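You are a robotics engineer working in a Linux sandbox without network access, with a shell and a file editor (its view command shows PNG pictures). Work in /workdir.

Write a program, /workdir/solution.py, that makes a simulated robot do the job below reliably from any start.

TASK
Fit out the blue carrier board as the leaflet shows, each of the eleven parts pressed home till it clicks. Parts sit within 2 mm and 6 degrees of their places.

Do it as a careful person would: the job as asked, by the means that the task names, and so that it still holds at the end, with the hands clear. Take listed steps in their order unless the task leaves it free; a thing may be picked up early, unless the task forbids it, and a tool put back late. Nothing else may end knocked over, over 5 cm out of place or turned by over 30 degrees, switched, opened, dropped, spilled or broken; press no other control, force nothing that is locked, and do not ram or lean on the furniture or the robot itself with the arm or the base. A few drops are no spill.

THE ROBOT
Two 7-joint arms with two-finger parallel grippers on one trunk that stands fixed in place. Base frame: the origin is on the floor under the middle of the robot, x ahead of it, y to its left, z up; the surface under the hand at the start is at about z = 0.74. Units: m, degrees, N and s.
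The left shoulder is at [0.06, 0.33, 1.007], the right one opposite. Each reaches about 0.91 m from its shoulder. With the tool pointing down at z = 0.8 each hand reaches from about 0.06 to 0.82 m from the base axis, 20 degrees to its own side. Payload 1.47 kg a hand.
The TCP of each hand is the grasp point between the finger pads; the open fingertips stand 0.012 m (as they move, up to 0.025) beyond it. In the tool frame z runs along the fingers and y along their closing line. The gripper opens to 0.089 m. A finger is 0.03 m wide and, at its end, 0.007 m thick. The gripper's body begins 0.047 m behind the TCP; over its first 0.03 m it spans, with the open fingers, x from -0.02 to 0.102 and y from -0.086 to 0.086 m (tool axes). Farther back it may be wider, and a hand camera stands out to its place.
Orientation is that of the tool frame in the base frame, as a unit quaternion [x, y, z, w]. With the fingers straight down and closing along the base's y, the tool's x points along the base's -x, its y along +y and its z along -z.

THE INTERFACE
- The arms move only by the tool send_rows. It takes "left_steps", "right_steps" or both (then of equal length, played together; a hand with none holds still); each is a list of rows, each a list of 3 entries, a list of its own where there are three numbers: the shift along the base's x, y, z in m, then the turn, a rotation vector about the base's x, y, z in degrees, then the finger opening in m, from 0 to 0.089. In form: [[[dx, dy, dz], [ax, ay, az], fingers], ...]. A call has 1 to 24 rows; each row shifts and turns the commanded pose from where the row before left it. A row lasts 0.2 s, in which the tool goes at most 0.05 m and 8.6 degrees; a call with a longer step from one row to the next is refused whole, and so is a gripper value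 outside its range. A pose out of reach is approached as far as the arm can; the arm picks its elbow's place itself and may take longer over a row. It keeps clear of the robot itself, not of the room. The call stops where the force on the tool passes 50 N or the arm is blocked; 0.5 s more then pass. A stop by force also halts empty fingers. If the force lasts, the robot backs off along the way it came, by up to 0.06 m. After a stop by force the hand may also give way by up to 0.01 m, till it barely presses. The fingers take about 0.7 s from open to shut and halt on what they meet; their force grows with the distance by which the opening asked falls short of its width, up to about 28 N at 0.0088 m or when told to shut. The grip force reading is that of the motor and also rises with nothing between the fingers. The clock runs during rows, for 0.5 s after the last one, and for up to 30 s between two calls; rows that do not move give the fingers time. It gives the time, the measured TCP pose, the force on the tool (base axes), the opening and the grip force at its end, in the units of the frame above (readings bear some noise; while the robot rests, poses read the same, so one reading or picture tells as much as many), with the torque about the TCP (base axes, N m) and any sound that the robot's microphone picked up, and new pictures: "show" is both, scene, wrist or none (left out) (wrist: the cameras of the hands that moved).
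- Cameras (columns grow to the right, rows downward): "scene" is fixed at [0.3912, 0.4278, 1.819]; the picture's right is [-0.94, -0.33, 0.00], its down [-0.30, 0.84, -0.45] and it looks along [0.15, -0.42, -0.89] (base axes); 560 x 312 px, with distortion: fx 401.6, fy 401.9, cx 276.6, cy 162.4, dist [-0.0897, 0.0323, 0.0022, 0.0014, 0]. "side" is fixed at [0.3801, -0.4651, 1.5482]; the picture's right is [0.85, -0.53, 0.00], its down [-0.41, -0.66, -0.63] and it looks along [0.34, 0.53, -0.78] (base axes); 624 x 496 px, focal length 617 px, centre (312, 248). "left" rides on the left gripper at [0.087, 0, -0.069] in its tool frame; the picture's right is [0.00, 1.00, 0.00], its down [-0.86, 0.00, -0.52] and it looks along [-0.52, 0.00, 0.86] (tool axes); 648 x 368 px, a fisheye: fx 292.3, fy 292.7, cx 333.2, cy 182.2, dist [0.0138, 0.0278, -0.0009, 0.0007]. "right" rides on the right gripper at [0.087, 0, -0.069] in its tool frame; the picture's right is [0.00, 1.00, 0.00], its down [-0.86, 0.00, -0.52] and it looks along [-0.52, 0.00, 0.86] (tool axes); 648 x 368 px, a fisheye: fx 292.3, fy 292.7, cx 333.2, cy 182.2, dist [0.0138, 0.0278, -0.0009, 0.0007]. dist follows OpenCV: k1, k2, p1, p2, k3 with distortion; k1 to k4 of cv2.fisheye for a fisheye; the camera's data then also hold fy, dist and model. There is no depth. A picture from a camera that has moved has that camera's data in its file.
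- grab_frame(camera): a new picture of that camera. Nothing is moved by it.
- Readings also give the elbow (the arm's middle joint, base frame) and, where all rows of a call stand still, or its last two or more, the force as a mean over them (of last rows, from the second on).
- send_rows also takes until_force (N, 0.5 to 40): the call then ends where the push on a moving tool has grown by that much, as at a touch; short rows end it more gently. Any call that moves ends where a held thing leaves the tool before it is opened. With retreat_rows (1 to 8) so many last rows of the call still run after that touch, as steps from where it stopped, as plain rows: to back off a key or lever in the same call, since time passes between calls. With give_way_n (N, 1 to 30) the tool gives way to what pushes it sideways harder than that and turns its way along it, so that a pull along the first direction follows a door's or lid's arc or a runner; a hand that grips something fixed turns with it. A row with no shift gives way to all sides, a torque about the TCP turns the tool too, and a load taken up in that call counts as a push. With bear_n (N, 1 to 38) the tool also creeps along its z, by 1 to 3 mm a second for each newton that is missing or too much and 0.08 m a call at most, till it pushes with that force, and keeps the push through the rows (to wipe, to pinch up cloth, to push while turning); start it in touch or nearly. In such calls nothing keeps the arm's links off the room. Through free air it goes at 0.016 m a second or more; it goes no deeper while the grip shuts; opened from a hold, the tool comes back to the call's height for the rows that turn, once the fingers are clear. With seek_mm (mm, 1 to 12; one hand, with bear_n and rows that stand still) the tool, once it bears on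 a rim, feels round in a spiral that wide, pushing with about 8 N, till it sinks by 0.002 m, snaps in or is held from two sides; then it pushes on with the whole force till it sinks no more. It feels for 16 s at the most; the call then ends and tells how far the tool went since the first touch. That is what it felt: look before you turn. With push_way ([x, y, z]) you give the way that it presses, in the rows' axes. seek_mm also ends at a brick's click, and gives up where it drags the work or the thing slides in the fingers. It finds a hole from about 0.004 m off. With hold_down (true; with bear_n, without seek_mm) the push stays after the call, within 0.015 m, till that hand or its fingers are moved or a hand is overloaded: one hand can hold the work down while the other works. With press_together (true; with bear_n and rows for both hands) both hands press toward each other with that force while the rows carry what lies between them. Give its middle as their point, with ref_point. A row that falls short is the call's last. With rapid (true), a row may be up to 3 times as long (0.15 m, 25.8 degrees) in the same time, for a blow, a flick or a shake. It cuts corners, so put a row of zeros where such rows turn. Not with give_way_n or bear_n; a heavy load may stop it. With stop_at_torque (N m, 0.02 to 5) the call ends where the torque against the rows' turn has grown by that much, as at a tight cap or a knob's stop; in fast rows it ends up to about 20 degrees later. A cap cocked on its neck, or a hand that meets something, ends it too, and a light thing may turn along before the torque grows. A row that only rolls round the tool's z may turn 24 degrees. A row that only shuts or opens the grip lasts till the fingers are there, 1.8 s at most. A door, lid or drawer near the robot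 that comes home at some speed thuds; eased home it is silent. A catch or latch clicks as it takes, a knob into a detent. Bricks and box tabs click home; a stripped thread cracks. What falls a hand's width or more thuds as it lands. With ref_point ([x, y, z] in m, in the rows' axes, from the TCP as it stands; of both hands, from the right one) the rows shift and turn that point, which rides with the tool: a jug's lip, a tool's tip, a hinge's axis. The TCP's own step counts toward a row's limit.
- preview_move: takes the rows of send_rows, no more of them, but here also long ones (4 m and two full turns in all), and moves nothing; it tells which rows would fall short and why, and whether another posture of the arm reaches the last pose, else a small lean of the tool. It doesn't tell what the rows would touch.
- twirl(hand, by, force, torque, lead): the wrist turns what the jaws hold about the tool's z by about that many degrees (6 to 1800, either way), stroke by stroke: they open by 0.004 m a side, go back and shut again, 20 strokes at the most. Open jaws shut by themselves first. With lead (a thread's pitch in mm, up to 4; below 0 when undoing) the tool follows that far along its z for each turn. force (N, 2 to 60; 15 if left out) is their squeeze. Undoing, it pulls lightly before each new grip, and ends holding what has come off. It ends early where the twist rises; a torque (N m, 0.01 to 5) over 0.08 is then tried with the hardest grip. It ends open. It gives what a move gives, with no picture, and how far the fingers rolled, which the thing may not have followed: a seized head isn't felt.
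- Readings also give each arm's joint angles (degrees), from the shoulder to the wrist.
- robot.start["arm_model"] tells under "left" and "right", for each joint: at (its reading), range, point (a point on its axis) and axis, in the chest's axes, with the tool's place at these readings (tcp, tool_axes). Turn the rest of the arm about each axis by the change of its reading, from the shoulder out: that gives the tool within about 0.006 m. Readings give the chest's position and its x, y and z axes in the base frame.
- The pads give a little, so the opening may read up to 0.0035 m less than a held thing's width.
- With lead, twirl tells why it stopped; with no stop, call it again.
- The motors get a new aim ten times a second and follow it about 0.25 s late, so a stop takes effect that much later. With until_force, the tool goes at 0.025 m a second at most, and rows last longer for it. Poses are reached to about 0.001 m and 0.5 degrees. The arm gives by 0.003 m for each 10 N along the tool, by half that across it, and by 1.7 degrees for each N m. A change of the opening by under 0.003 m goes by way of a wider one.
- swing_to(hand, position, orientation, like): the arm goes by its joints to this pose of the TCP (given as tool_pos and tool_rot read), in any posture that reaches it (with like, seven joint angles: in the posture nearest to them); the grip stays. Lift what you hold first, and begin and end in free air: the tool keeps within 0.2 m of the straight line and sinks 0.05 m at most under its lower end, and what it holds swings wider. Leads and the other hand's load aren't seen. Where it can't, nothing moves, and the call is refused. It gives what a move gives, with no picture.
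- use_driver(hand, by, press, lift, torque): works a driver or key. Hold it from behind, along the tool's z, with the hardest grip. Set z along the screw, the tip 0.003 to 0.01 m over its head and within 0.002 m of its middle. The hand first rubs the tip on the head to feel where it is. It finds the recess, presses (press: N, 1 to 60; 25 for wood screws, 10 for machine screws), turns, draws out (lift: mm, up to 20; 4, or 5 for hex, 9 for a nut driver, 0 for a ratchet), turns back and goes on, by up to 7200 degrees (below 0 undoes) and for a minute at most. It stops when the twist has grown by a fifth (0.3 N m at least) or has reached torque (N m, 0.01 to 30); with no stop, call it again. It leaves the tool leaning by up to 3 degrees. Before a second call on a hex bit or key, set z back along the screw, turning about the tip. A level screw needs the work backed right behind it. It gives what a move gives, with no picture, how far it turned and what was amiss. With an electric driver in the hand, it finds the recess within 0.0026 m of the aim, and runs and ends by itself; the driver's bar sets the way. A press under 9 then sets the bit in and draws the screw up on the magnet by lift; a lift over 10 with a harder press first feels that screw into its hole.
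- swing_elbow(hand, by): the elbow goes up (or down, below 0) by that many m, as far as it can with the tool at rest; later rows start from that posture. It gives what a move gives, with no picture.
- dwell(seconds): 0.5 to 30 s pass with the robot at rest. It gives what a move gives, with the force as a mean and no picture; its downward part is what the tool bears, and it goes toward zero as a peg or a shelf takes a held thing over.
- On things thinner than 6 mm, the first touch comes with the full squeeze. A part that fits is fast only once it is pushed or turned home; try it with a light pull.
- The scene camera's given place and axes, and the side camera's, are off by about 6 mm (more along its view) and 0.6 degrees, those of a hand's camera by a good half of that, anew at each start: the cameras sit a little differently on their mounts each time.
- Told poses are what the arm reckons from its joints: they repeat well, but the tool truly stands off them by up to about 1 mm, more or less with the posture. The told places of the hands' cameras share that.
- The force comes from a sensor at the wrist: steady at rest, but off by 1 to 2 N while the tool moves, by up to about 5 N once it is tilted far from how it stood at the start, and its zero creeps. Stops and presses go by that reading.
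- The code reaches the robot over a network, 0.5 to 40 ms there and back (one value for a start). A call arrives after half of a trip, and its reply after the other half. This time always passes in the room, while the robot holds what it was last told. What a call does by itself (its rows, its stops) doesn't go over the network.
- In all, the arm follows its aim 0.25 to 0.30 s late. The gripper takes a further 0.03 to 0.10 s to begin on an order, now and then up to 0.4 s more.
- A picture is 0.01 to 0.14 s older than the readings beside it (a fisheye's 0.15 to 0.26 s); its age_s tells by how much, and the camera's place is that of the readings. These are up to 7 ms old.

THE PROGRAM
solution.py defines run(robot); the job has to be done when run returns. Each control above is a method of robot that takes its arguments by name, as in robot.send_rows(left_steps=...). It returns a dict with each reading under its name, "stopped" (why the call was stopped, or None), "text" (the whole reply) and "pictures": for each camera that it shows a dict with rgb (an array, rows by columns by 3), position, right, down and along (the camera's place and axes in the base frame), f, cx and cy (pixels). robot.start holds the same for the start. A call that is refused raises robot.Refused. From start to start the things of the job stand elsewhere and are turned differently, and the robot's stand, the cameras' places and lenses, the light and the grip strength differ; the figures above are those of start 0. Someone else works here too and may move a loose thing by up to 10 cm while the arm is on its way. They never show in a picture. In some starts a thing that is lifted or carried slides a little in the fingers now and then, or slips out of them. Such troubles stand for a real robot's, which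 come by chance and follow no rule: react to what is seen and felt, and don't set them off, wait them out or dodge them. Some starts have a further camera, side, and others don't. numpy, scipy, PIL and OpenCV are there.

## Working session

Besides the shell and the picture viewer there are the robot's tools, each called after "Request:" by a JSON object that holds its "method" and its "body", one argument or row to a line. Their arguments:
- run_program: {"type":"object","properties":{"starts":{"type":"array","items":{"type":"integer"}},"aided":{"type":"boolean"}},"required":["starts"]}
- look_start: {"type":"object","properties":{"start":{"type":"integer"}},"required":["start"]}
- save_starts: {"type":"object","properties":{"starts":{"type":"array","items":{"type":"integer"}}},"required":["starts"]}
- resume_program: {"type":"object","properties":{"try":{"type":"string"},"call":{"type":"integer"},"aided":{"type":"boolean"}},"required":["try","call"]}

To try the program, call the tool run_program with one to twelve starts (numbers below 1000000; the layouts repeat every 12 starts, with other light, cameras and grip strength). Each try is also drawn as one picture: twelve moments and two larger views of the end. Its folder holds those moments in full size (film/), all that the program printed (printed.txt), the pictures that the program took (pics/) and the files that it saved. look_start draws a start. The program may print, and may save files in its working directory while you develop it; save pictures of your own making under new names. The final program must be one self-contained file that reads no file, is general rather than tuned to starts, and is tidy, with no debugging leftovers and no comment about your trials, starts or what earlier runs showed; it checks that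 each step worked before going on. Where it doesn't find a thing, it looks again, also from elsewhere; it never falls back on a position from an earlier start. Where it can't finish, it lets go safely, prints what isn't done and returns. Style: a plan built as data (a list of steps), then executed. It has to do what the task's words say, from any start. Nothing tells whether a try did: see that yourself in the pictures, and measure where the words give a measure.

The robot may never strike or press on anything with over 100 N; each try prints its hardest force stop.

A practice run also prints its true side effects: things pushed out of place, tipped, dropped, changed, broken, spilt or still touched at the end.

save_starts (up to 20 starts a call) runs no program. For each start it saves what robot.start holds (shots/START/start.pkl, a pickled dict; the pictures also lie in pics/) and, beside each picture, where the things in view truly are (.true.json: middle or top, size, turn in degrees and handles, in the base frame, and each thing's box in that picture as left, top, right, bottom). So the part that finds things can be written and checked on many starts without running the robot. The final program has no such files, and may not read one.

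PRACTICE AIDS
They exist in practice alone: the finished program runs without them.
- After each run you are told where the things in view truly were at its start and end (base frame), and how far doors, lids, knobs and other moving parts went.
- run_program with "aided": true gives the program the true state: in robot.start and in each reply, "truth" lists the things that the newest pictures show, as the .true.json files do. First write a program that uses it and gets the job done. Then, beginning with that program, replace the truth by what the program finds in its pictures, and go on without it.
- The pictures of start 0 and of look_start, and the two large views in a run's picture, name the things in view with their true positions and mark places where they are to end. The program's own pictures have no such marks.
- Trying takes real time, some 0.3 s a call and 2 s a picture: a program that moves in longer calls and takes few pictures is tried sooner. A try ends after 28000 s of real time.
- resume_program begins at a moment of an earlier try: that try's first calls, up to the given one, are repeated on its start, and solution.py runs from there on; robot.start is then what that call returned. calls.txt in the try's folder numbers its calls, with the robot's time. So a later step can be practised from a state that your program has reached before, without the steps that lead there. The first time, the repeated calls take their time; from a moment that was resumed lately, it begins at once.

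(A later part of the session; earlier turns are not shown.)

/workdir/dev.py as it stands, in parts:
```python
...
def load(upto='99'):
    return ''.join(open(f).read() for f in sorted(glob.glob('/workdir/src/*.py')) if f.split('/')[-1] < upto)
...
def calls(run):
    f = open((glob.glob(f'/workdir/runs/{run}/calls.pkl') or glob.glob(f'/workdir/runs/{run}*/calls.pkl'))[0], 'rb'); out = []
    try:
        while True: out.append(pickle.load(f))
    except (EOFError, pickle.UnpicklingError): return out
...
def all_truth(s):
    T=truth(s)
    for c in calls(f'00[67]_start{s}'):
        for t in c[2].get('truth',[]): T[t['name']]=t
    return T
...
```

```bash
cd /workdir && cat dev_tail.py resume.py replay.py build.sh; cat dev.py
```

```text
# ======================= development hooks
import pickle as _pickle, time as _time, base64 as _b64, zlib as _zlib
np.set_printoptions(precision=4, suppress=True, linewidth=170)
class Recorder:
    def __init__(s, robot):
        s._r = robot; s.start = robot.start; s.Refused = robot.Refused; s.n = 0; s.t = 0
        s._f = open('calls.pkl', 'wb'); _pickle.dump(('start', {}, robot.start), s._f)
    def __getattr__(s, name):
        def call(**kw):
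            try: out = getattr(s._r, name)(**kw)
            except s.Refused as e:
                _pickle.dump((name, kw, str(e)), s._f); print('REFUSED', name, e); raise
            s.n += 1; s.t = out.get('t', s.t)
            _pickle.dump((name, kw, out), s._f); s._f.flush()
            extra = [l for l in out['text'].split('\n') if not l.startswith(('t:', 'left_', 'right_', 'chest', 'taken', 'left joints', 'right joints', '[{', 'stopped in row', 'heard: snap')) and l]
            if extra: print(f'   #{s.n} {name}:', ' | '.join(extra)[:330])
            return out
        return call
def job_state(job):
    b = job.bench
    return dict(table=b.table, board=b.board, holders=[b.holders.get(h) for h in HOLDERS], tall=[(s is LEAFLET, T) for s, T in b.tall],
                parts={k: (p.pose, p.last, p.home) for k, p in b.parts.items()}, arms=[(a.lens.mount, a.lens.frame, a.offsets, a.asked) for a in job.arms],
                extra={k: getattr(b, k) for k in ('bare',) if hasattr(b, k)})
def set_state(job, st):
    b = job.bench; b.table, b.board = st['table'], st['board']; b.holders = {h: T for h, T in zip(HOLDERS, st['holders']) if T is not None}
    b.tall = [(LEAFLET if l else CASE, T) for l, T in st['tall']]
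    for k, v in st['parts'].items(): b.parts[k].pose, b.parts[k].last, b.parts[k].home = v
    for a, v in zip(job.arms, st['arms']): a.lens.mount, a.lens.frame, a.offsets, a.asked = v; a.offsets = list(np.reshape(a.offsets, (-1, 3))[:1] * 0) if np.ndim(a.offsets) == 1 else a.offsets
    for k, v in st.get('extra', {}).items(): setattr(b, k, v)
RESUME = None
_run, _Job = run, Job
class Job(_Job):
    def __init__(self, robot):
        super().__init__(robot); self._rec = robot; self._t0 = _time.time(); self._states = {}
        if RESUME: set_state(self, _pickle.loads(_zlib.decompress(_b64.b64decode(RESUME))))
        for step in {s[0] for s in PLAN}: setattr(self, step, self._wrap(step, getattr(self, step)))
    def _wrap(self, step, f):
        def g(*a):
            print(f'  [call {self._rec.n} t {self._rec.t:.0f} real {_time.time() - self._t0:.0f}]')
            if self.bench.board is not None:
                self._states[(step, *a)] = (self._rec.n, job_state(self)); _pickle.dump(self._states, open('states.pkl', 'wb'))
            return f(*a)
        return g
def run(robot):
    _run(Recorder(robot))
"""resume.py RUN step name [nsteps]: builds solution.py that carries on from that step; prints the call number"""
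import sys,pickle,base64,zlib,glob,os
d=glob.glob(f'/workdir/runs/{sys.argv[1]}*')[0]; st=pickle.load(open(d+'/states.pkl','rb')); key=tuple(a for a in sys.argv[2:4] if a)
n,s=st[key]; count=int(sys.argv[4]) if len(sys.argv)>4 else 99
open('/tmp/res.py','w').write(f'RESUME={base64.b64encode(zlib.compress(pickle.dumps(s))).decode()!r}\nPLAN=PLAN[PLAN.index({key!r}):][:{count}]\n'+(open(sys.argv[5]).read() if len(sys.argv)>5 else ''))
f=open(d+'/calls.pkl','rb'); k=-1
try:
    while True: k+=isinstance(pickle.load(f)[2],dict)
except Exception: pass
n+=len(open(d+'/calls.txt').read().splitlines())-k
os.system('/workdir/build.sh dev_tail.py /tmp/res.py'); print(os.path.basename(d),'call',n)
"""replay(run,key): runs the current src against recorded replies from that step on; collects every fit"""
exec(open('/workdir/dev.py').read())
_t=open('/workdir/dev_tail.py').read(); exec(_t[_t.index('def job_state'):_t.index('RESUME = None')])
class End(Exception): pass
class Replayer:
    class Refused(Exception): pass
    def __init__(s,C,n):
        s.C=[c for c in C if isinstance(c[2],dict)]; s.n=n; s.start=dict(C[0][2]); s.start.update({k:v for k,v in next(c[2] for c in s.C[n::-1] if 'left_tool_pos' in c[2]).items() if k!='arm_model'})
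    def __getattr__(s,name):
        def call(**kw):
            s.n+=1
            if s.n>=len(s.C) or s.C[s.n][0]!=name: raise End(f'call {s.n}: {name}')
            return s.C[s.n][2]
        return call
FITS=[]; _fit=fit
def fit(views,shape,T,scene,*a,**k):
    m=_fit(views,shape,T,scene,*a,**k); FITS.append(dict(views=views,shape=shape,T=T,scene=scene,m=m,by=sys._getframe(1).f_code.co_name,n=ROB.n)); return m
def replay(run,*key,steps=1):
    global ROB
    C=calls(run); n,st=pickle.load(open(glob.glob(f'/workdir/runs/{run}*/states.pkl')[0],'rb'))[key]
    ROB=Replayer(C,n); job=Job(ROB); set_state(job,st)
    try:
        for step,*what in PLAN[PLAN.index(key):][:steps]: print(step,*what); getattr(job,step)(*what)
    except (End,Trouble) as e: print('end',e)
    return job
def show(f,half=0.05,size=420,which=('T','m')):
    v=f['views'][0]; c=carry(f['T'],f['shape'].middle)
    return [overlay(v,[(f['shape'],f['m'].pose if w=='m' else f['T'])],c,half,size,scene=v.scene+f['scene'],dots=w!='raw') for w in which]
#!/bin/bash
# build.sh [extra files]: src + extras -> solution.py
cd /workdir; cat src/*.py "$@" > solution.py; python3 -m py_compile solution.py && wc -l solution.py
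import glob, pickle, sys, time, json
def load(upto='99'):
    return ''.join(open(f).read() for f in sorted(glob.glob('/workdir/src/*.py')) if f.split('/')[-1] < upto)
exec(compile(load(), 'src', 'exec'))
np.set_printoptions(precision=4, suppress=True, linewidth=170)
def save(n, im): cv2.imwrite(n, np.ascontiguousarray(im[..., ::-1]) if im.ndim == 3 else im)
def grid(ims, n):
    ims = list(ims)
    while len(ims) % n: ims.append(ims[0] * 0)
    return np.vstack([np.hstack(ims[i:i + n]) for i in range(0, len(ims), n)])
def overlay(v, items, centre=None, half=None, size=400, scene=None, gamma=0.75, dots=True):
    """items: (shape,T); crop about a world point with half-size in m"""
    if centre is None: o = np.zeros(2); k = size / 648; sh = (size, int(368 * k))
    else:
        c = v.project(np.array(centre)); h = half / np.linalg.norm(v.eye - centre) * 292; o = c - h; k = size / (2 * h); sh = (size, size)
    im = cv2.warpAffine(v.image, np.array([[k, 0, -k * o[0]], [0, k, -k * o[1]]]), sh, flags=cv2.INTER_CUBIC)
    im = (255 * (im.clip(0, 255) / 255) ** gamma).astype(np.uint8)
    for s, T in items if dots else []:
        ol = Outline(v, s, T, [x for x in (v.scene if scene is None else scene) if x[0] is not s])
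        for p in (v.project(carry(T, ol.points)) - o) * k:
            cv2.circle(im, (int(p[0] * 16), int(p[1] * 16)), 16, (0, 255, 255), -1, cv2.LINE_AA, 4)
    return im
def refit_faces(obs, boxes, step, keyf=None, fixed=(), reach=2.0, prior=0.5):
    """obs: list of (view, T, scene); every distinct (axis, value, group) is one unknown; returns shifts in mm"""
    S = Shape(boxes, step); keys = {}; rows = []; rhs = []; W = []
    for v, T, scene in obs:
        ol = Outline(v, S, T, scene)
        if len(ol.points) < 4: continue
        loc = inverse(v.camera) @ T; ol.measure(loc, reach); e = ol.misfit(loc)
        J = [(ol.misfit(loc @ pose(a * 1e-5)) - e) * 100 for a in np.eye(3)]
        P = ol.points[:, None]
        on = (np.isclose(P, S.low, atol=1e-7) | np.isclose(P, S.high, atol=1e-7)) & (ol.ways[:, None] < .5)
        within = ((P > S.low - 1e-7) & (P < S.high + 1e-7)).all(2)
        bi = ((on.sum(2) == 2) & within).argmax(1)
        for n in range(len(e)):
            r = {}
            for a in range(3):
                if ol.ways[n, a] < .5:
                    k = ('xyz'[a], round(ol.points[n, a] * 1000, 2), keyf(bi[n]) if keyf and a < 2 else '')
                    if k[:2] not in fixed: r[keys.setdefault(k, len(keys))] = J[a][n]
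            rows.append(r); rhs.append(e[n]); W.append(ol.weights[n])
    A = np.zeros((len(rows), len(keys)), np.float32)
    for i, r in enumerate(rows):
        for k, x in r.items(): A[i, k] = x
    e = np.array(rhs); W = np.array(W); x = np.zeros(len(keys))
    for _ in range(8):
        w = W / (1 + ((e + A @ x) / 0.5) ** 2)
        x = -np.linalg.solve(A.T @ (A * w[:, None]) + np.eye(len(x)) / prior ** 2, A.T @ (w * e))
    return {k: (round(k[1] + x[i], 2), int((A[:, i] != 0) @ w)) for k, i in keys.items()}, np.median(np.abs(e + A @ x))
def show_faces(res, mn=8):
    G = {}
    for k, v in sorted(res[0].items(), key=lambda kv: (str(kv[0][2]), kv[0][0], kv[0][1])):
        if v[1] >= mn: G.setdefault((k[2], k[0]), []).append(f'{k[1]:g}>{v[0]:g}')
    for k, v in G.items(): print(k, ' '.join(v))
    print('median residual', res[1])
def calls(run):
    f = open((glob.glob(f'/workdir/runs/{run}/calls.pkl') or glob.glob(f'/workdir/runs/{run}*/calls.pkl'))[0], 'rb'); out = []
    try:
        while True: out.append(pickle.load(f))
    except (EOFError, pickle.UnpicklingError): return out
def truth(s):
    T = {}
    for f in glob.glob(f'/workdir/shots/{s}/pics/*.true.json'):
        for t in json.load(open(f))['things']: T[t['name']] = t
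    return T
def fit_pose(views, S, T, dev=spread(3,6), reaches=(8,5,3,2,1.5), rounds=2, scene=None):
    for r in range(rounds):
        ols=[Outline(v,S,T,v.scene+(scene or [])) for v in views]; C=[inverse(v.camera) for v in views]
        p=adjust(ols,lambda p:[c@nudged(T,p) for c in C],np.zeros(6),dev,reaches if r==0 else reaches[-2:])
        T=nudged(T,p)
    s=sum(o.support(c@T) for o,c in zip(ols,C))
    return T,s[0]/s[1]
def best_pose(views,S,t,lying,scene=None):
    out=[]
    for k in range(4):
        for f in ((1,-1) if lying else (0,)):
            R=spin(EZ,(t['yaw']+90*k)*DEG)@spin(EX,f*90*DEG)
            T=pose(np.array(t['centre'])-R@S.middle,R)
            out.append(fit_pose(views,S,T,scene=scene)+(k,f))
    return sorted(out,key=lambda o:-o[1])
def views_of(run):
    C=calls(run); M={'left':Lens(),'right':Lens()}; vs=[]; last=C[0][2]
    for i,c in enumerate(C):
        if c[0]=='grab_frame':
            side=c[1]['camera']; v=View(c[2]['pictures'][side],last[side+'_grip_width'],M[side]); v.side=side; v.call=i
            v.reading=pose(last[side+'_tool_pos'],Rotation.from_quat(last[side+'_tool_rot']).as_matrix()); vs.append(v)
        elif isinstance(c[2],dict) and 'left_tool_pos' in c[2]: last=c[2]
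    return vs
def survey(s): return views_of(f'00[67]_start{s}')
def true_of(T,name):
    k={'cooler':'copper chip cooler','radio':'purple radio stick','clock':'clock card','relay':'grey relay'}.get(name,name.replace(' module',' node module') if name!='power module' else name)
    return T.get(k)
def all_truth(s):
    T=truth(s)
    for c in calls(f'00[67]_start{s}'):
        for t in c[2].get('truth',[]): T[t['name']]=t
    return T
def bench_of(s):
    L,offs,B,table,H=pickle.load(open('/workdir/cal_all.pkl','rb'))[s]; vs=survey(s); b=Bench(); b.board,b.table,b.holders=B,table,dict(zip(HOLDERS,H))
    for v,o in zip(vs,offs): v.offset=o; v.lens.mount,v.lens.frame=L[v.side=='right']
    return b,vs
def full_bench(s):
    L,offs,B,table,H=pickle.load(open('/workdir/cal_all.pkl','rb'))[s]; b=Bench(); b.board,b.table,b.holders=B,table,dict(zip(HOLDERS,H))
    P,tall=pickle.load(open(f'/workdir/ref/found{s}.pkl','rb')); b.tall=[(LEAFLET if l else CASE,T) for l,T in tall]
    for k,T in P.items(): b.parts[k].pose=T
    return b
def topview(items,centre=(0.62,0),k=800,size=(420,520),label=''):
    im=np.full((size[0],size[1],3),200,np.uint8); cols=list(COLOURS.values()); polys=[]
    for s,T in items:
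        for c,p in zip(carry(T,s.corners).reshape(-1,8,3),s.paint): polys.append((c[:,2].max(),c,cols[p]))
    for _,c,col in sorted(polys,key=lambda e:e[0]):
        q=np.column_stack([size[1]/2-(c[:,1]-centre[1])*k,size[0]/2-(c[:,0]-centre[0])*k])
        cv2.fillConvexPoly(im,cv2.convexHull((q*16).astype(np.int32)),col,cv2.LINE_AA,4)
    cv2.putText(im,label,(5,20),0,0.6,(0,0,0),2); return im
```

View /workdir/start0/pics/000_side.png

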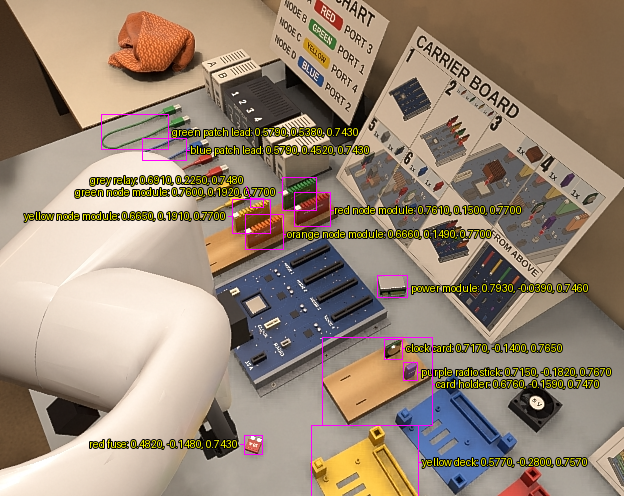

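```bash
cd /workdir && ls runs runs/015*; cat runs/015*/printed.txt | cut -c1-220 | head -120
```

```text
runs:
002_start0
004_start8
005_start8
006_start1
006_start2
007_start0
007_start10
007_start11
007_start3
007_start4
007_start5
007_start6
007_start7
007_start8
007_start9
008_start8
009_start8
010_start8
011_start8
012_start8
013_start8
014_start8
015_start8

runs/015_start8:
calls.pkl
calls.txt
film
film.png
pics
printed.txt
solution.py
states.pkl
fit relay
  [call 0 t 0 real 0]
  seen from above: 0.57 0.85 [ 0.3 -0.2 -0.1 -0.6 -0.3  0.7]
  left grip hand_over 1.6 [ 1.5  1.3 18.5  0.3 -0.  -0.3]
the fingers did not get down to the relay
relay: 0.43 [0.4425 0.0188 0.7472]
  seen from above: 0.61 0.93 [ 0.2 -0.6 -0.2  0.9  0.7  0.9]
  right grip hand_over 1.6 [ 0.1 -0.3 -0.4  0.  -0.   0. ]
  width 22.6 23.2 [0.4 0.3 0.3]
  in the giving hand: 0.58 0.59 [-0.1 -0.6 -0.3 -0.   0.9  0.3]
  left grip press_home 0.9 [-0.  -0.5 -0.2 -0.2 -0.1  0.1]
  width 15.6 15.7 [0.2 0.3 0.1]
  face on: 0.63 0.30 [ 1.  -0.   0.2  0.   0.1 -0. ]
  aim: board 0.66 [-0.5 -0.1  0.4  0.  -0.   0. ] part 0.43 0.35 [ 0.1  0.1 -0.1 -0.1  1.4  0.1]
  face on: 0.60 0.38 [ 0.9  0.  -0.3  0.   0.7  0. ]
  aim: board 0.66 [-0.6 -0.   0.4 -0.  -0.   0. ] part 0.40 0.45 [-0.6 -0.   0.4  0.1  0.9 -0.1]
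     [0. 0. 0.] [ 0.1 -0.1 10.8 -0.   0.  -0.2] [] 15.7
     [ 0.  -0.2 -0.1] [-0.  -0.4  9.7 -0.   0.  -0.2] [] 15.7
     [0.1 0.  0. ] [ 0.1  0.1  7.9 -0.   0.  -0.2] [] 15.7
     [-0.2  0.5  1.9] [ 0.2  0.1  7.4  0.1  0.1 -0.2] [] 15.7
     [ 1.2 -0.1  3.9] [ 0.1  0.3  6.3 -0.1  0.  -0.2] [] 15.7
     [ 0.7 -0.2  6.9] [-0.   0.4  6.2 -0.1 -0.1 -0.2] [] 15.7
     [ 0.8 -1.5  9.7] [ 0.6  0.3  5.8 -0.   0.2 -0.3] [] 15.7
     [ 1.4 -0.5 11. ] [ 1.   0.2  4.7 -0.1  0.1 -0.2] [] 15.7
     [ 0.8 -1.1 13.6] [ 0.8  0.2  3.9 -0.1  0.1 -0.3] [] 15.7
     [ 1.7 -1.1 15.4] [ 0.6  0.3  3.4 -0.2 -0.1 -0.2] [] 15.7
     [ 3.5 -2.7 12.2] [ 0.8  0.1 -0.1  0.1  0.1 -0.1] ['heard: snap'] 15.7
  seated: 0.63 0.76 [ 0.   0.2 -0.6  0.6 -1.   0.2]
fit power module
  [call 86 t 840 real 146]
  seen from above: 0.57 0.60 [ 0.2 -0.2 -0.1  0.  -2.3 -1. ]
  right grip hand_over 0.5 [-0.4  0.2  0.1 -0.2 -0.2 -0.1]
  width 42.0 42.0 [0.6 0.4 0.3]
  in the giving hand: 0.49 0.31 [-0.1  0.2 -1.2  0.1  0.5  0.7]
  left grip press_home 0.4 [-0.2  0.2 -0.8 -0.1 -0.  -0.2]
  width 11.5 12.0 [ 0.2 -1.1 -0.3]
  face on: 0.58 0.47 [ 0.   0.  -0.3 -0.   0.   0.1]
  aim: board 0.67 [-0.4 -0.1  0.1 -0.  -0.1  0.1] part 0.48 0.11 [-0.2 -0.3 -0.1  0.7  0.2 -0.2]
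  face on: 0.44 0.43 [ 0.7 -0.   0.5 -0.  -0.3 -0. ]
  aim: board 0.68 [-0.3 -0.   0.3 -0.1 -0.   0. ] part 0.49 0.09 [ 0.4 -0.3 -0.5  0.8 -1.2 -0.2]
     [0. 0. 0.] [ 0.2 -0.3 10.9  0.1  0.  -0.3] [] 12.0
     [-0.1 -0.2 -0.2] [-0.  -0.2  9.9  0.2  0.  -0.3] [] 12.0
     [0.3 1.4 0.5] [ 0.5  0.2  8.   0.3 -0.1 -0.2] [] 12.0
     [1.1 1.4 0.9] [-0.2  0.6  7.5  0.3 -0.2 -0.2] [] 12.0
     [-0.7  2.8  3.4] [ 0.1  0.3  6.4  0.4  0.  -0.2] [] 12.0
     [0.5 2.2 6.4] [ 0.2  0.6  5.7  0.2  0.2 -0. ] [] 12.0
     [-0.1  1.5  8.8] [ 0.1  0.7  5.3  0.1  0.  -0. ] [] 12.0
     [ 1.5  0.7 10.8] [ 0.3  0.2  5.6  0.4  0.  -0. ] [] 12.0
     [ 0.7  0.5 13.7] [ 0.5  0.4  4.1  0.2 -0.1 -0. ] [] 12.0
     [ 2.5 -1.  12.6] [ 0.4  0.6  1.3 -0.1 -0.2 -0. ] ['heard: snap'] 12.0
  seated: 0.41 0.42 [-0.   0.   0.7 -0.4  0.5 -0.1]
fit blue fuse
  [call 149 t 922 real 244]
  seen from above: 0.03 0.29 [ 0.9  0.3  0.1 -0.6  0.5  1.2]
the blue fuse is not where it was
blue fuse: 0.44 [ 0.4566 -0.0636  0.7424]
  seen from above: 0.75 0.84 [ -0.5  -0.1  -0.1 173.3 -44.2   3.5]
  right grip hand_over 2.0 [ 0.1  0.6 -0.2 -0.1  0.1 -0.2]
  width 18.3 18.5 [ 0.5  0.7 -0.1]
REFUSED swing_to it found no way there; nothing moved
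the right arm could not swing: it found no way there; nothing moved
REFUSED swing_to it found no way there; nothing moved
the right arm could not swing: it found no way there; nothing moved
REFUSED swing_to it found no way there; nothing moved
the right arm could not swing: it found no way there; nothing moved
Not finished: the right arm could not swing: it found no way there; nothing moved. Still to fit: blue fuse, red fuse
```

```bash
cd /workdir && cat > /tmp/a.py <<'E'
exec(open('/workdir/dev.py').read())
C=calls('015')
for i,c in enumerate(C[:14]):
    if i==0: continue
    kw={k:(np.round(np.sum([r[0] for r in v],0),4).tolist(),len(v),v[-1][2]) if k.endswith('steps') else v for k,v in c[1].items()}
    print(i,c[0],kw)
    if isinstance(c[2],dict) and 'left_tool_pos' in c[2]:
        print('    ',c[2]['left_tool_pos'],c[2]['left_wrist_force'],c[2]['left_joint angles'],c[2]['stopped'], c[2]['left_torque'])
E
python3 /tmp/a.py
```

```text
1 send_rows {'right_steps': ([0.0, -0.0001, 0.0223], 1, 0.0208)}
     [0.3301, 0.3597, 0.9787] [0.3, -0.4, -0.5] [-5.9, -41.4, -0.4, 150.1, -0.1, 71.1, 23.9] None [0.07, 0.06, 0.0]
2 swing_to {'hand': 'right', 'position': [0.33040446683618196, -0.3612561900496138, 0.9786895714124971], 'like': [-5.73887807007392, -41.23475570042779, -0.49138306453395614, 149.73974043176412, -0.34155199377746326, 71.4942772071067, 24.0], 'orientation': [0.9660094801937271, -0.25849890959767824, -0.0006024111910719625, -0.0019065711141498978]}
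     [0.33, 0.3596, 0.9787] [0.4, -0.3, -0.5] [-5.9, -41.4, -0.4, 150.1, -0.1, 71.1, 23.9] None [0.06, 0.08, 0.0]
3 send_rows {'left_steps': ([0.1151, -0.3444, -0.1587], 12, 0.026600000000000002)}
     [0.4462, 0.0155, 0.8202] [0.1, -0.4, -0.8] [21.5, 18.1, 18.3, 121.0, -8.6, 42.2, -6.1] None [0.06, 0.04, -0.01]
4 dwell {'seconds': 0.5}
     [0.4462, 0.0155, 0.8201] [0.1, -0.4, -0.4] [21.5, 18.1, 18.3, 121.0, -8.6, 42.2, -6.1] None [0.07, 0.04, -0.01]
5 grab_frame {'camera': 'left'}
6 send_rows {'left_steps': ([0.0003, -0.0002, -0.015], 1, 0.026600000000000002)}
     [0.4462, 0.0162, 0.8053] [0.3, -0.7, -0.4] [21.9, 19.8, 17.7, 121.4, -9.5, 40.1, -5.0] None [0.1, 0.06, 0.0]
7 send_rows {'left_steps': ([-0.0, -0.0001, -0.04], 12, 0.026600000000000002), 'until_force': 3.5}
     [0.4469, 0.0164, 0.7835] [-0.8, -0.2, 0.4] [22.5, 22.6, 16.9, 121.8, -11.0, 37.2, -4.0] stopped in row 7 (left hand): the force on the tool changed by as much as was asked; the commanded pose now lies on the row's line, as far along as the tool got [0.08, 0.03, 0.0]
8 dwell {'seconds': 0.5}
     [0.447, 0.0163, 0.7837] [-0.6, -0.5, -0.4] [22.4, 22.6, 16.9, 121.7, -11.0, 37.2, -4.1] None [0.09, 0.06, 0.0]
9 send_rows {'left_steps': ([0.0001, -0.0003, 0.0402], 5, 0.026600000000000002)}
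     [0.4464, 0.0155, 0.823] [0.5, -0.2, 0.0] [21.5, 17.9, 18.3, 120.8, -8.5, 42.7, -5.7] None [0.04, 0.08, 0.0]
10 dwell {'seconds': 0.5}
     [0.4466, 0.0155, 0.8234] [0.4, -0.5, -0.4] [21.5, 17.8, 18.3, 120.8, -8.5, 42.7, -5.8] None [0.07, 0.07, 0.0]
11 send_rows {'left_steps': ([-0.0006, -0.0005, 0.0459], 2, 0.089)}
     [0.4454, 0.0149, 0.8693] [0.4, -0.2, -0.3] [20.8, 12.9, 19.4, 118.7, -5.9, 49.4, -7.3] None [0.04, 0.07, 0.0]
12 swing_to {'hand': 'left', 'position': [0.42986731652531784, 0.018349826881364464, 0.8752236410301568], 'like': [47.131902859314046, 9.032580928678778, -7.240435888518694, 121.89131973836982, 1.4987781277086372, 49.15665139881846, -141.0], 'orientation': [0.0003310303772289897, 0.9999996244801644, -0.0007840324076942264, -0.00016355917323860017]}
     [0.4292, 0.0183, 0.8751] [-0.1, -0.5, -0.3] [44.7, 9.2, -4.7, 121.8, 1.0, 49.2, -140.6] None [0.09, 0.01, 0.0]
13 dwell {'seconds': 0.5}
     [0.4293, 0.0183, 0.8753] [0.4, -0.1, -0.6] [44.7, 9.1, -4.7, 121.8, 1.0, 49.2, -140.5] None [0.02, 0.07, 0.0]
```

```bash
cd /workdir && cat runs/014*/printed.txt | grep -v '^     \[' | cut -c1-200 | head -90; cat ed.py; python3 - <<'E'
import json,glob
for f in glob.glob('/workdir/shots/0/pics/*scene*.true.json'):
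    d=json.load(open(f)); print(d.keys())
    for t in d['things']: print(t['name'],t.get('centre'),t.get('size'))
E
```

```text
fit red module
  [call 0 t 0 real 0]
  seen from above: 0.77 0.82 [ 0.1  0.1  0.   0.5 -0.1  0.1]
  left grip press_home 0.4 [ 0.  -0.2  0.  -0.3 -0.1  0.2]
  width 8.0 8.4 [ 0.  -0.1  0.4]
  aim: board 0.63 [-0.3 -0.2  0.2 -0.  -0.  -0. ] part 0.49 0.48 [ 0.9 -0.   0.7  0.1 -0.5  0.2]
  face on: fingers 0.44 [ 0.3 -0.3 -1.4  0.  -0.   0. ] part 0.40 0.30 [ 0.3  0.1  0.4 -0.4 -1.1  0.1]
  aim: board 0.64 [-0.3 -0.2  0.2 -0.  -0.  -0. ] part 0.49 0.44 [ 1.4 -0.   1.   0.1 -0.7  0.1]
  seated: 0.74 0.84 [0.  0.1 1.1 0.3 0.  0.2]
fit yellow module
  [call 41 t 118 real 77]
  seen from above: 0.65 0.59 [-0.4  0.2  0.   0.3 -0.1 -0.3]
  left grip press_home 0.4 [-1.   0.2 -0.  -0.1 -0.5  0.3]
  width 8.0 8.4 [-0.3 -0.2  0.4]
  aim: board 0.55 [ 0.1 -0.   0.3 -0.  -0.   0. ] part 0.52 0.36 [ 1.1 -0.   0.8 -0.  -0.7  0.1]
  face on: fingers 0.54 [ 0.3 -0.9 -1.3  0.  -0.  -0. ] part 0.37 0.67 [ 1.1  0.1  2.  -0.3 -2.3 -0. ]
  aim: board 0.55 [ 0.1 -0.1  0.2 -0.  -0.1 -0. ] part 0.56 0.29 [ 1.2 -0.1  1.5  0.4  0.  -0.1]
  aim: board 0.55 [ 0.1 -0.2  0.1 -0.  -0.1  0. ] part 0.57 0.29 [ 1.2 -0.   1.5  0.4  0.  -0.1]
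  face on: fingers 0.63 [ 1.1 -1.2 -1.1  0.  -0.   0. ] part 0.38 0.68 [ 0.7  0.  -0.  -0.2 -0.7 -0. ]
  aim: board 0.55 [-0.3 -0.2  0.2 -0.  -0.1  0. ] part 0.57 0.29 [ 0.6 -0.1  1.5  0.6  0.5 -0.1]
  aim: board 0.55 [ 0.  -0.2  0.2 -0.  -0.1  0. ] part 0.58 0.29 [ 0.5 -0.1  1.5  0.6  0.6 -0.1]
  face on: fingers 0.60 [ 0.8 -1.3 -1.1  0.  -0.   0. ] part 0.42 0.70 [-0.2  0.   0.  -0.2  0.3 -0.1]
  aim: board 0.55 [ 0.1 -0.4  0.2 -0.  -0.   0. ] part 0.58 0.29 [ 0.7 -0.1  1.4  0.8  0.3 -0.1]
  aim: board 0.54 [-0.  -0.1  0.2 -0.  -0.1 -0. ] part 0.58 0.29 [ 0.7 -0.1  1.4  0.8  0.3 -0.1]
  face on: fingers 0.54 [ 0.5 -1.4 -1.3  0.  -0.   0. ] part 0.39 0.70 [-0.1  0.1 -0.3 -0.3 -0.3  0. ]
  aim: board 0.54 [-0.1 -0.1  0.2 -0.  -0.1 -0. ] part 0.58 0.29 [ 0.9 -0.2  1.7  1.1  0.6 -0.1]
  aim: board 0.54 [ 0.3 -0.3  0.2 -0.  -0.  -0. ] part 0.58 0.29 [ 0.9 -0.2  1.7  1.   0.6 -0.1]
  face on: fingers 0.55 [ 1.  -1.  -1.5  0.  -0.   0. ] part 0.44 0.70 [ 0.1  0.1 -0.  -0.3  0.   0. ]
  aim: board 0.54 [-0.2 -0.2  0.2 -0.  -0.1  0. ] part 0.58 0.31 [ 0.9 -0.2  1.6  1.3  0.4 -0.1]
  seated: 0.75 0.72 [ 0.1 -0.   1.1  0.8  0.   0.1]
fit green module
  [call 185 t 289 real 345]
  seen from above: 0.76 0.54 [-0.1 -0.2  0.   0.1 -0.3  0. ]
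  left grip press_home 0.7 [ 0.5 -0.4 -0.8 -0.  -0.2  0. ]
  width 8.0 8.4 [ 0.1 -0.2 -0.1]
  aim: board 0.52 [-0.1 -0.3  0.2  0.  -0.   0. ] part 0.40 0.30 [ 0.3 -0.   0.8  0.2  1.6  0.2]
  face on: fingers 0.36 [ 0.3 -0.2 -0.4  0.  -0.   0. ] part 0.36 0.22 [ 0.5  0.1  0.2 -0.6 -0.9 -0.1]
  aim: board 0.52 [ 0.  -0.2  0.3  0.  -0.   0. ] part 0.45 0.32 [ 0.5 -0.   0.9  0.2  0.7  0.3]
  seated: 0.67 0.47 [ 0.   0.   0.8  0.  -0.5  0.1]
fit orange module
  [call 227 t 338 real 410]
  seen from above: 0.71 0.81 [ 0.4 -0.2 -0.   0.2 -0.2 -0. ]
  right grip press_home 0.5 [ 0.1  0.8  0.1  0.1 -0.  -0.1]
  width 8.0 8.4 [0.3 0.  0.1]
  aim: board 0.48 [ 0.6 -0.4 -0.1  0.  -0.  -0. ] part 0.57 0.46 [ 1.   0.1  1.  -0.1 -0.5 -0.2]
  face on: fingers 0.59 [ 0.5  1.6 -0.4  0.   0.  -0. ] part 0.36 0.54 [ 0.7 -0.   1.   0.1 -0.6 -0.1]
  aim: board 0.48 [ 0.5 -0.2  0.   0.  -0.  -0.1] part 0.60 0.46 [ 1.8  0.2  0.9 -0.2 -0.5 -0.1]
  aim: board 0.47 [ 0.6 -0.4 -0.2  0.  -0.  -0. ] part 0.60 0.45 [ 2.   0.2  1.  -0.2 -0.6 -0.1]
  face on: fingers 0.57 [ 0.2  1.  -1.3 -0.  -0.  -0. ] part 0.41 0.61 [-0.  -0.   0.2  0.   0.1 -0.2]
  aim: board 0.49 [ 0.4 -0.2 -0.   0.  -0.  -0. ] part 0.60 0.46 [ 1.9  0.2  0.7 -0.2 -0.7  0.1]
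  aim: board 0.48 [ 0.5 -0.6  0.   0.  -0.  -0.1] part 0.60 0.46 [ 1.8  0.2  0.7 -0.2 -0.7  0.1]
  face on: fingers 0.57 [ 0.4  1.2 -0.9 -0.  -0.  -0. ] part 0.48 0.63 [ 0.1 -0.  -0.2  0.3 -0.3 -0.1]
  aim: board 0.49 [ 0.6 -0.2  0.   0.  -0.  -0. ] part 0.60 0.45 [ 1.7  0.3  0.9 -0.4 -0.4  0.1]
  aim: board 0.50 [ 0.4 -0.3 -0.   0.  -0.  -0. ] part 0.61 0.45 [ 1.8  0.2  1.  -0.5 -0.5  0.1]
  face on: fingers 0.51 [ 0.5  1.  -1.3 -0.  -0.  -0. ] part 0.41 0.56 [-0.2 -0.   0.4  0.3  0.2 -0.1]
  aim: board 0.48 [ 0.6 -0.4 -0.1  0.  -0.  -0. ] part 0.61 0.45 [ 2.   0.3  0.6 -0.7 -0.7  0.2]
  aim: board 0.47 [ 0.3 -0.4 -0.   0.  -0.  -0.1] part 0.55 0.40 [ 0.5  0.3  1.6 -0.7  1.6  0.2]
  face on: fingers 0.61 [ 0.   1.4 -0.4 -0.  -0.  -0. ] part 0.39 0.64 [ 0.5 -0.   0.7  0.1 -1.5  0. ]
  aim: board 0.49 [ 0.5 -0.2  0.1  0.  -0.  -0. ] part 0.59 0.34 [ 1.1  0.3  1.3 -0.8 -0.2  0.2]
  aim: board 0.49 [ 0.5 -0.4 -0.1  0.  -0.  -0. ] part 0.59 0.34 [ 1.1  0.3  1.3 -0.8 -0.3  0.2]
  face on: fingers 0.57 [ 0.3  1.5 -0.6 -0.  -0.  -0. ] part 0.40 0.59 [-0.5 -0.1 -0.8  0.2  1.2 -0.1]
  aim: board 0.45 [ 0.6 -0.2 -0.1  0.  -0.  -0. ] part 0.61 0.45 [ 1.7  0.3  0.6 -0.9 -0.2  0.5]
  seated: 0.77 0.72 [-0.1  0.2  2.2 -1.6 -0.1  0. ]
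fit cooler
  [call 385 t 533 real 686]
  seen from above: 0.82 0.95 [ 1.3  0.8 -0.3 -0.5  0.3  9. ]
  left grip press_home 0.5 [-0.2 -0.  -0.  -0.1  0.1 -0. ]
  width 30.0 30.0 [ 0.3 -0.5  0. ]
  aim: board 0.64 [-0.4 -0.1  0.5 -0.  -0.   0. ] part 0.65 0.42 [ 0.1  0.  -0.3 -0.1  0.2 -0. ]
  face on: fingers 0.47 [ 0.3 -1.5 -1.1  0.  -0.   0. ] part 0.47 0.86 [ 0.  -0.  -0.6 -0.3  0.4 -0. ]
  aim: board 0.68 [-0.3  0.1  0.5  0.  -0.   0. ] part 0.64 0.44 [-0.1  0.   0.2  0.1 -0.2  0. ]
  seated: 0.71 0.64 [-0.  -0.1 -0.1  0.3  0.2 -0.1]
fit radio
  [call 423 t 581 real 751]
  seen from above: 0.75 0.61 [-0.1 -0.4 -0.  -0.4  1.1 -1.3]
  right grip press_home 0.4 [-0.1 -0.5 -0.9  0.1  0.1  0.1]
  width 7.7 8.1 [0.6 0.2 0.2]
  aim: board 0.67 [-0.  -0.2  0.   0.1 -0.  -0. ] part 0.39 0.11 [-0.8  0.  -0.9 -0.   0.9 -0. ]
  face on: fingers 0.56 [ 0.3  0.9 -0.7 -0.  -0.   0. ] part 0.59 0.26 [-0.3  0.   1.8  0.  -0.2  0. ]
  aim: board 0.67 [-0.3 -0.2  0.   0.1 -0.  -0. ] part 0.29 0.10 [-0.4  0.  -0.4 -0.3  3.  -0.1]
  seated: 0.62 0.69 [-0.1 -0.1 -0.9 -0.8 -1.2  0. ]
fit clock
  [call 465 t 632 real 826]
  seen from above: 0.65 0.33 [-1.  -0.3  0.  -1.5  0.3  1.8]
  right grip press_home 0.4 [ 0.9 -0.5 -0.2  0.   0.2  0.1]
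  width 6.8 7.3 [0.5 0.4 0.4]
  aim: board 0.64 [-0.1 -0.4  0.3  0.  -0.  -0.1] part 0.55 0.18 [ 0.3 -0.2 -0.2  0.3 -0.3  0. ]
  face on: fingers 0.58 [ 0.4  1.1 -1.  -0.  -0.   0. ] part 0.35 0.46 [ 0.7 -0.   0.5  0.1  0.   0. ]
  aim: board 0.64 [ 0.  -0.5  0.3  0.  -0.  -0.1] part 0.51 0.19 [-0.7 -0.2 -0.6  0.2  0.1 -0. ]
  aim: board 0.66 [-0.  -0.4  0.1  0.  -0.  -0.1] part 0.55 0.23 [-0.3 -0.1  0.3  0.1  0.3 -0.1]
def sub(f,a,b):
    f='/workdir/src/'+f if '/' not in f else f
    s=open(f).read(); assert s.count(a)==1,(f,a,s.count(a)); open(f,'w').write(s.replace(a,b))
def cut(f,a,b,new):
    f='/workdir/src/'+f if '/' not in f else f
    s=open(f).read(); i=s.index(a); j=s.index(b,i) if b else len(s); open(f,'w').write(s[:i]+new+s[j:])
dict_keys(['time_s', 'things'])
red node module [0.761, 0.15, 0.77] [0.008, 0.066, 0.047]
yellow node module [0.665, 0.191, 0.77] [0.008, 0.066, 0.047]
green node module [0.76, 0.192, 0.77] [0.008, 0.066, 0.047]
orange node module [0.666, 0.149, 0.77] [0.008, 0.066, 0.047]
clock card [0.717, -0.14, 0.765] [0.007, 0.026, 0.034]
purple radio stick [0.715, -0.182, 0.767] [0.008, 0.016, 0.039]
power module [0.793, -0.039, 0.746] [0.012, 0.042, 0.037]
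grey relay [0.691, 0.225, 0.748] [0.016, 0.023, 0.033]
red fuse [0.482, -0.148, 0.743] [0.006, 0.019, 0.022]
blue fuse [0.48, 0.028, 0.743] [0.006, 0.019, 0.022]
copper chip cooler [0.454, 0.099, 0.749] [0.03, 0.03, 0.018]
yellow deck [0.577, -0.28, 0.757] [0.12, 0.104, 0.034]
green patch lead [0.579, 0.538, 0.743] None
card holder [0.676, -0.159, 0.747] [0.072, 0.14, 0.014]
blue patch lead [0.579, 0.452, 0.743] None
green deck [0.577, -0.432, 0.757] [0.12, 0.104, 0.034]
```

View /workdir/start0/pics/000_scene.png

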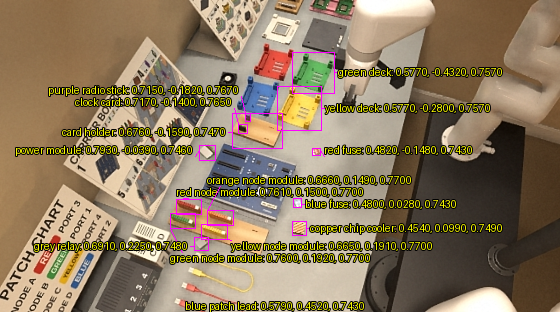

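```bash
cd /workdir && python3 - <<'E'
exec(open('/workdir/dev.py').read())
from collections import Counter
c=Counter()
ex={}
for s in range(12):
    T=all_truth(s)
    for k,v in T.items(): c[k]+=1; ex[k]=v
print(c)
for k in ex:
    if 'board' in k or 'holder' in k: print(ex[k])
C=calls('005')
print(sorted({round(c[2]['right_grip_width'],4) for c in C if isinstance(c[2],dict) and 'right_grip_width' in c[2]})[:5], sorted({round(c[2]['left_grip_width'],4) for c in C if isinstance(c[2],dict) and 'left_grip_width' in c[2]})[:5])
E
```

```text
Counter({'red node module': 12, 'yellow node module': 12, 'green node module': 12, 'orange node module': 12, 'clock card': 12, 'purple radio stick': 12, 'power module': 12, 'grey relay': 12, 'red fuse': 12, 'blue fuse': 12, 'copper chip cooler': 12, 'yellow deck': 12, 'card holder': 12, 'blue patch lead': 12, 'green deck': 12, 'yellow patch lead': 12, 'module holder': 12, 'yellow patch plug': 12, 'red patch lead': 12, 'carrier board leaflet': 12, 'red patch plug': 12, 'blue deck': 12, 'roof fan': 12, 'green patch lead': 10, 'green patch plug': 4, 'blue patch plug': 1, 'stack base': 1, 'red deck': 1})
{'name': 'card holder', 'centre': [0.674, -0.205, 0.747], 'size': [0.072, 0.14, 0.014], 'yaw': -90.0, 'tilt': 0, 'foot_top_z': [0.74, 0.754]}
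{'name': 'module holder', 'centre': [0.624, 0.124, 0.747], 'size': [0.072, 0.275, 0.014], 'yaw': -90.0, 'tilt': 0, 'foot_top_z': [0.74, 0.754]}
{'name': 'carrier board leaflet', 'centre': [0.899, -0.05, 0.873], 'size': [0.42, 0.193, 0.265], 'yaw': -89.0, 'tilt': 0, 'foot_top_z': [0.74, 1.005]}Traceback (most recent call last):
  File "<stdin>", line 11, in <module>
  File "<string>", line 57, in calls
IndexError: list index out of range
```

```bash
cd /workdir && grep -ho "grip_width: 0.00[0-9]*" -r runs/*/printed.txt | sort | uniq -c | head; python3 - <<'E'
import pickle
L=pickle.load(open('/workdir/runs/005_start8/log.pkl','rb'))
print(type(L),len(L))
for e in L[:30]:
    r=[x for x in e if isinstance(x,dict) and 'left_grip_width' in x]
    if r: print(r[0]['left_grip_width'],r[0]['right_grip_width'],r[0]['left_grasp_force'],r[0]['right_grasp_force'])
E
python3 - <<'E'
exec(open('/workdir/dev.py').read())
C=calls('015')
print([c[2]['text'] for c in C if isinstance(c[2],dict) and 'snap' in c[2]['text']][0])
print([ (c[2]['left_grip_width'],c[2]['left_grasp_force']) for c in C if isinstance(c[2],dict) and 'left_grip_width' in c[2]][30:60])
E
```

```text
<class 'list'> 16
0.0888 0.0888 0.0 0.0
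0.0888 0.0888 0.0 0.0
0.0888 0.0448 0.0 0.1
0.0888 0.0448 0.2 0.2
0.0888 0.0199 0.1 0.0
0.0888 0.0199 0.2 0.0
0.0888 0.0 0.1 23.0
0.0888 0.0 0.0 23.2
0.0888 0.0888 0.0 0.1
0.0888 0.0451 0.1 0.0
0.0888 0.0204 0.1 0.0
0.0888 0.0 0.0 20.7
0.0888 0.0888 0.0 0.0
0.0888 0.0451 0.0 0.0
0.0888 0.0204 0.1 0.0
0.0888 0.0 0.0 20.9
t: 836.1
left_tool_pos: [0.5041, -0.0194, 0.8105]
left_tool_rot: [0.998, 0.0, -0.067, 0.0]
left_wrist_force: [3.9, -3.2, 12.0]
left_torque: [-0.05, 0.03, 0.02]
left_grip_width: 0.0157
left_grasp_force: 28.1
left_joint angles: [38.1, 33.1, -1.8, 96.8, 6.7, 56.5, 32.5]
left_elbow: [0.2211, 0.2062, 1.224]
right_tool_pos: [0.3299, -0.3609, 0.9783]
right_tool_rot: [0.966, -0.259, 0.0, -0.001]
right_wrist_force: [0.6, 0.2, 0.2]
right_torque: [-0.03, 0.09, 0.0]
right_grip_width: 0.0501
right_grasp_force: 0.0
right_joint angles: [-5.9, -41.1, -0.6, 149.9, -0.3, 71.3, 23.7]
right_elbow: [-0.0921, -0.3152, 1.2619]
left joints allow a turn about the tool's z of: [240.0, -170.0]
chest position: [-0.0001, 0.0, 1.007]
chest axes: [[1.0, 0.0, 0.0001], [0.0, 1.0, 0.0], [-0.0001, 0.0, 1.0]]
heard: snap
[(0.0888, 0.0), (0.0888, 0.1), (0.0888, 0.0), (0.0297, 0.0), (0.0297, 0.1), (0.0297, 0.1), (0.0297, 0.1), (0.0297, 0.1), (0.0157, 27.7), (0.0157, 28.0), (0.0157, 28.3), (0.0157, 27.7), (0.0157, 27.9), (0.0157, 27.8), (0.0157, 28.2), (0.0157, 28.1), (0.0157, 28.1), (0.0157, 27.7), (0.0157, 28.6), (0.0157, 27.7), (0.0157, 28.1), (0.0157, 28.0), (0.0157, 27.6), (0.0157, 28.0), (0.0157, 28.8), (0.0157, 28.3), (0.0157, 28.3), (0.0157, 28.4), (0.0157, 28.0), (0.0157, 27.9)]
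```

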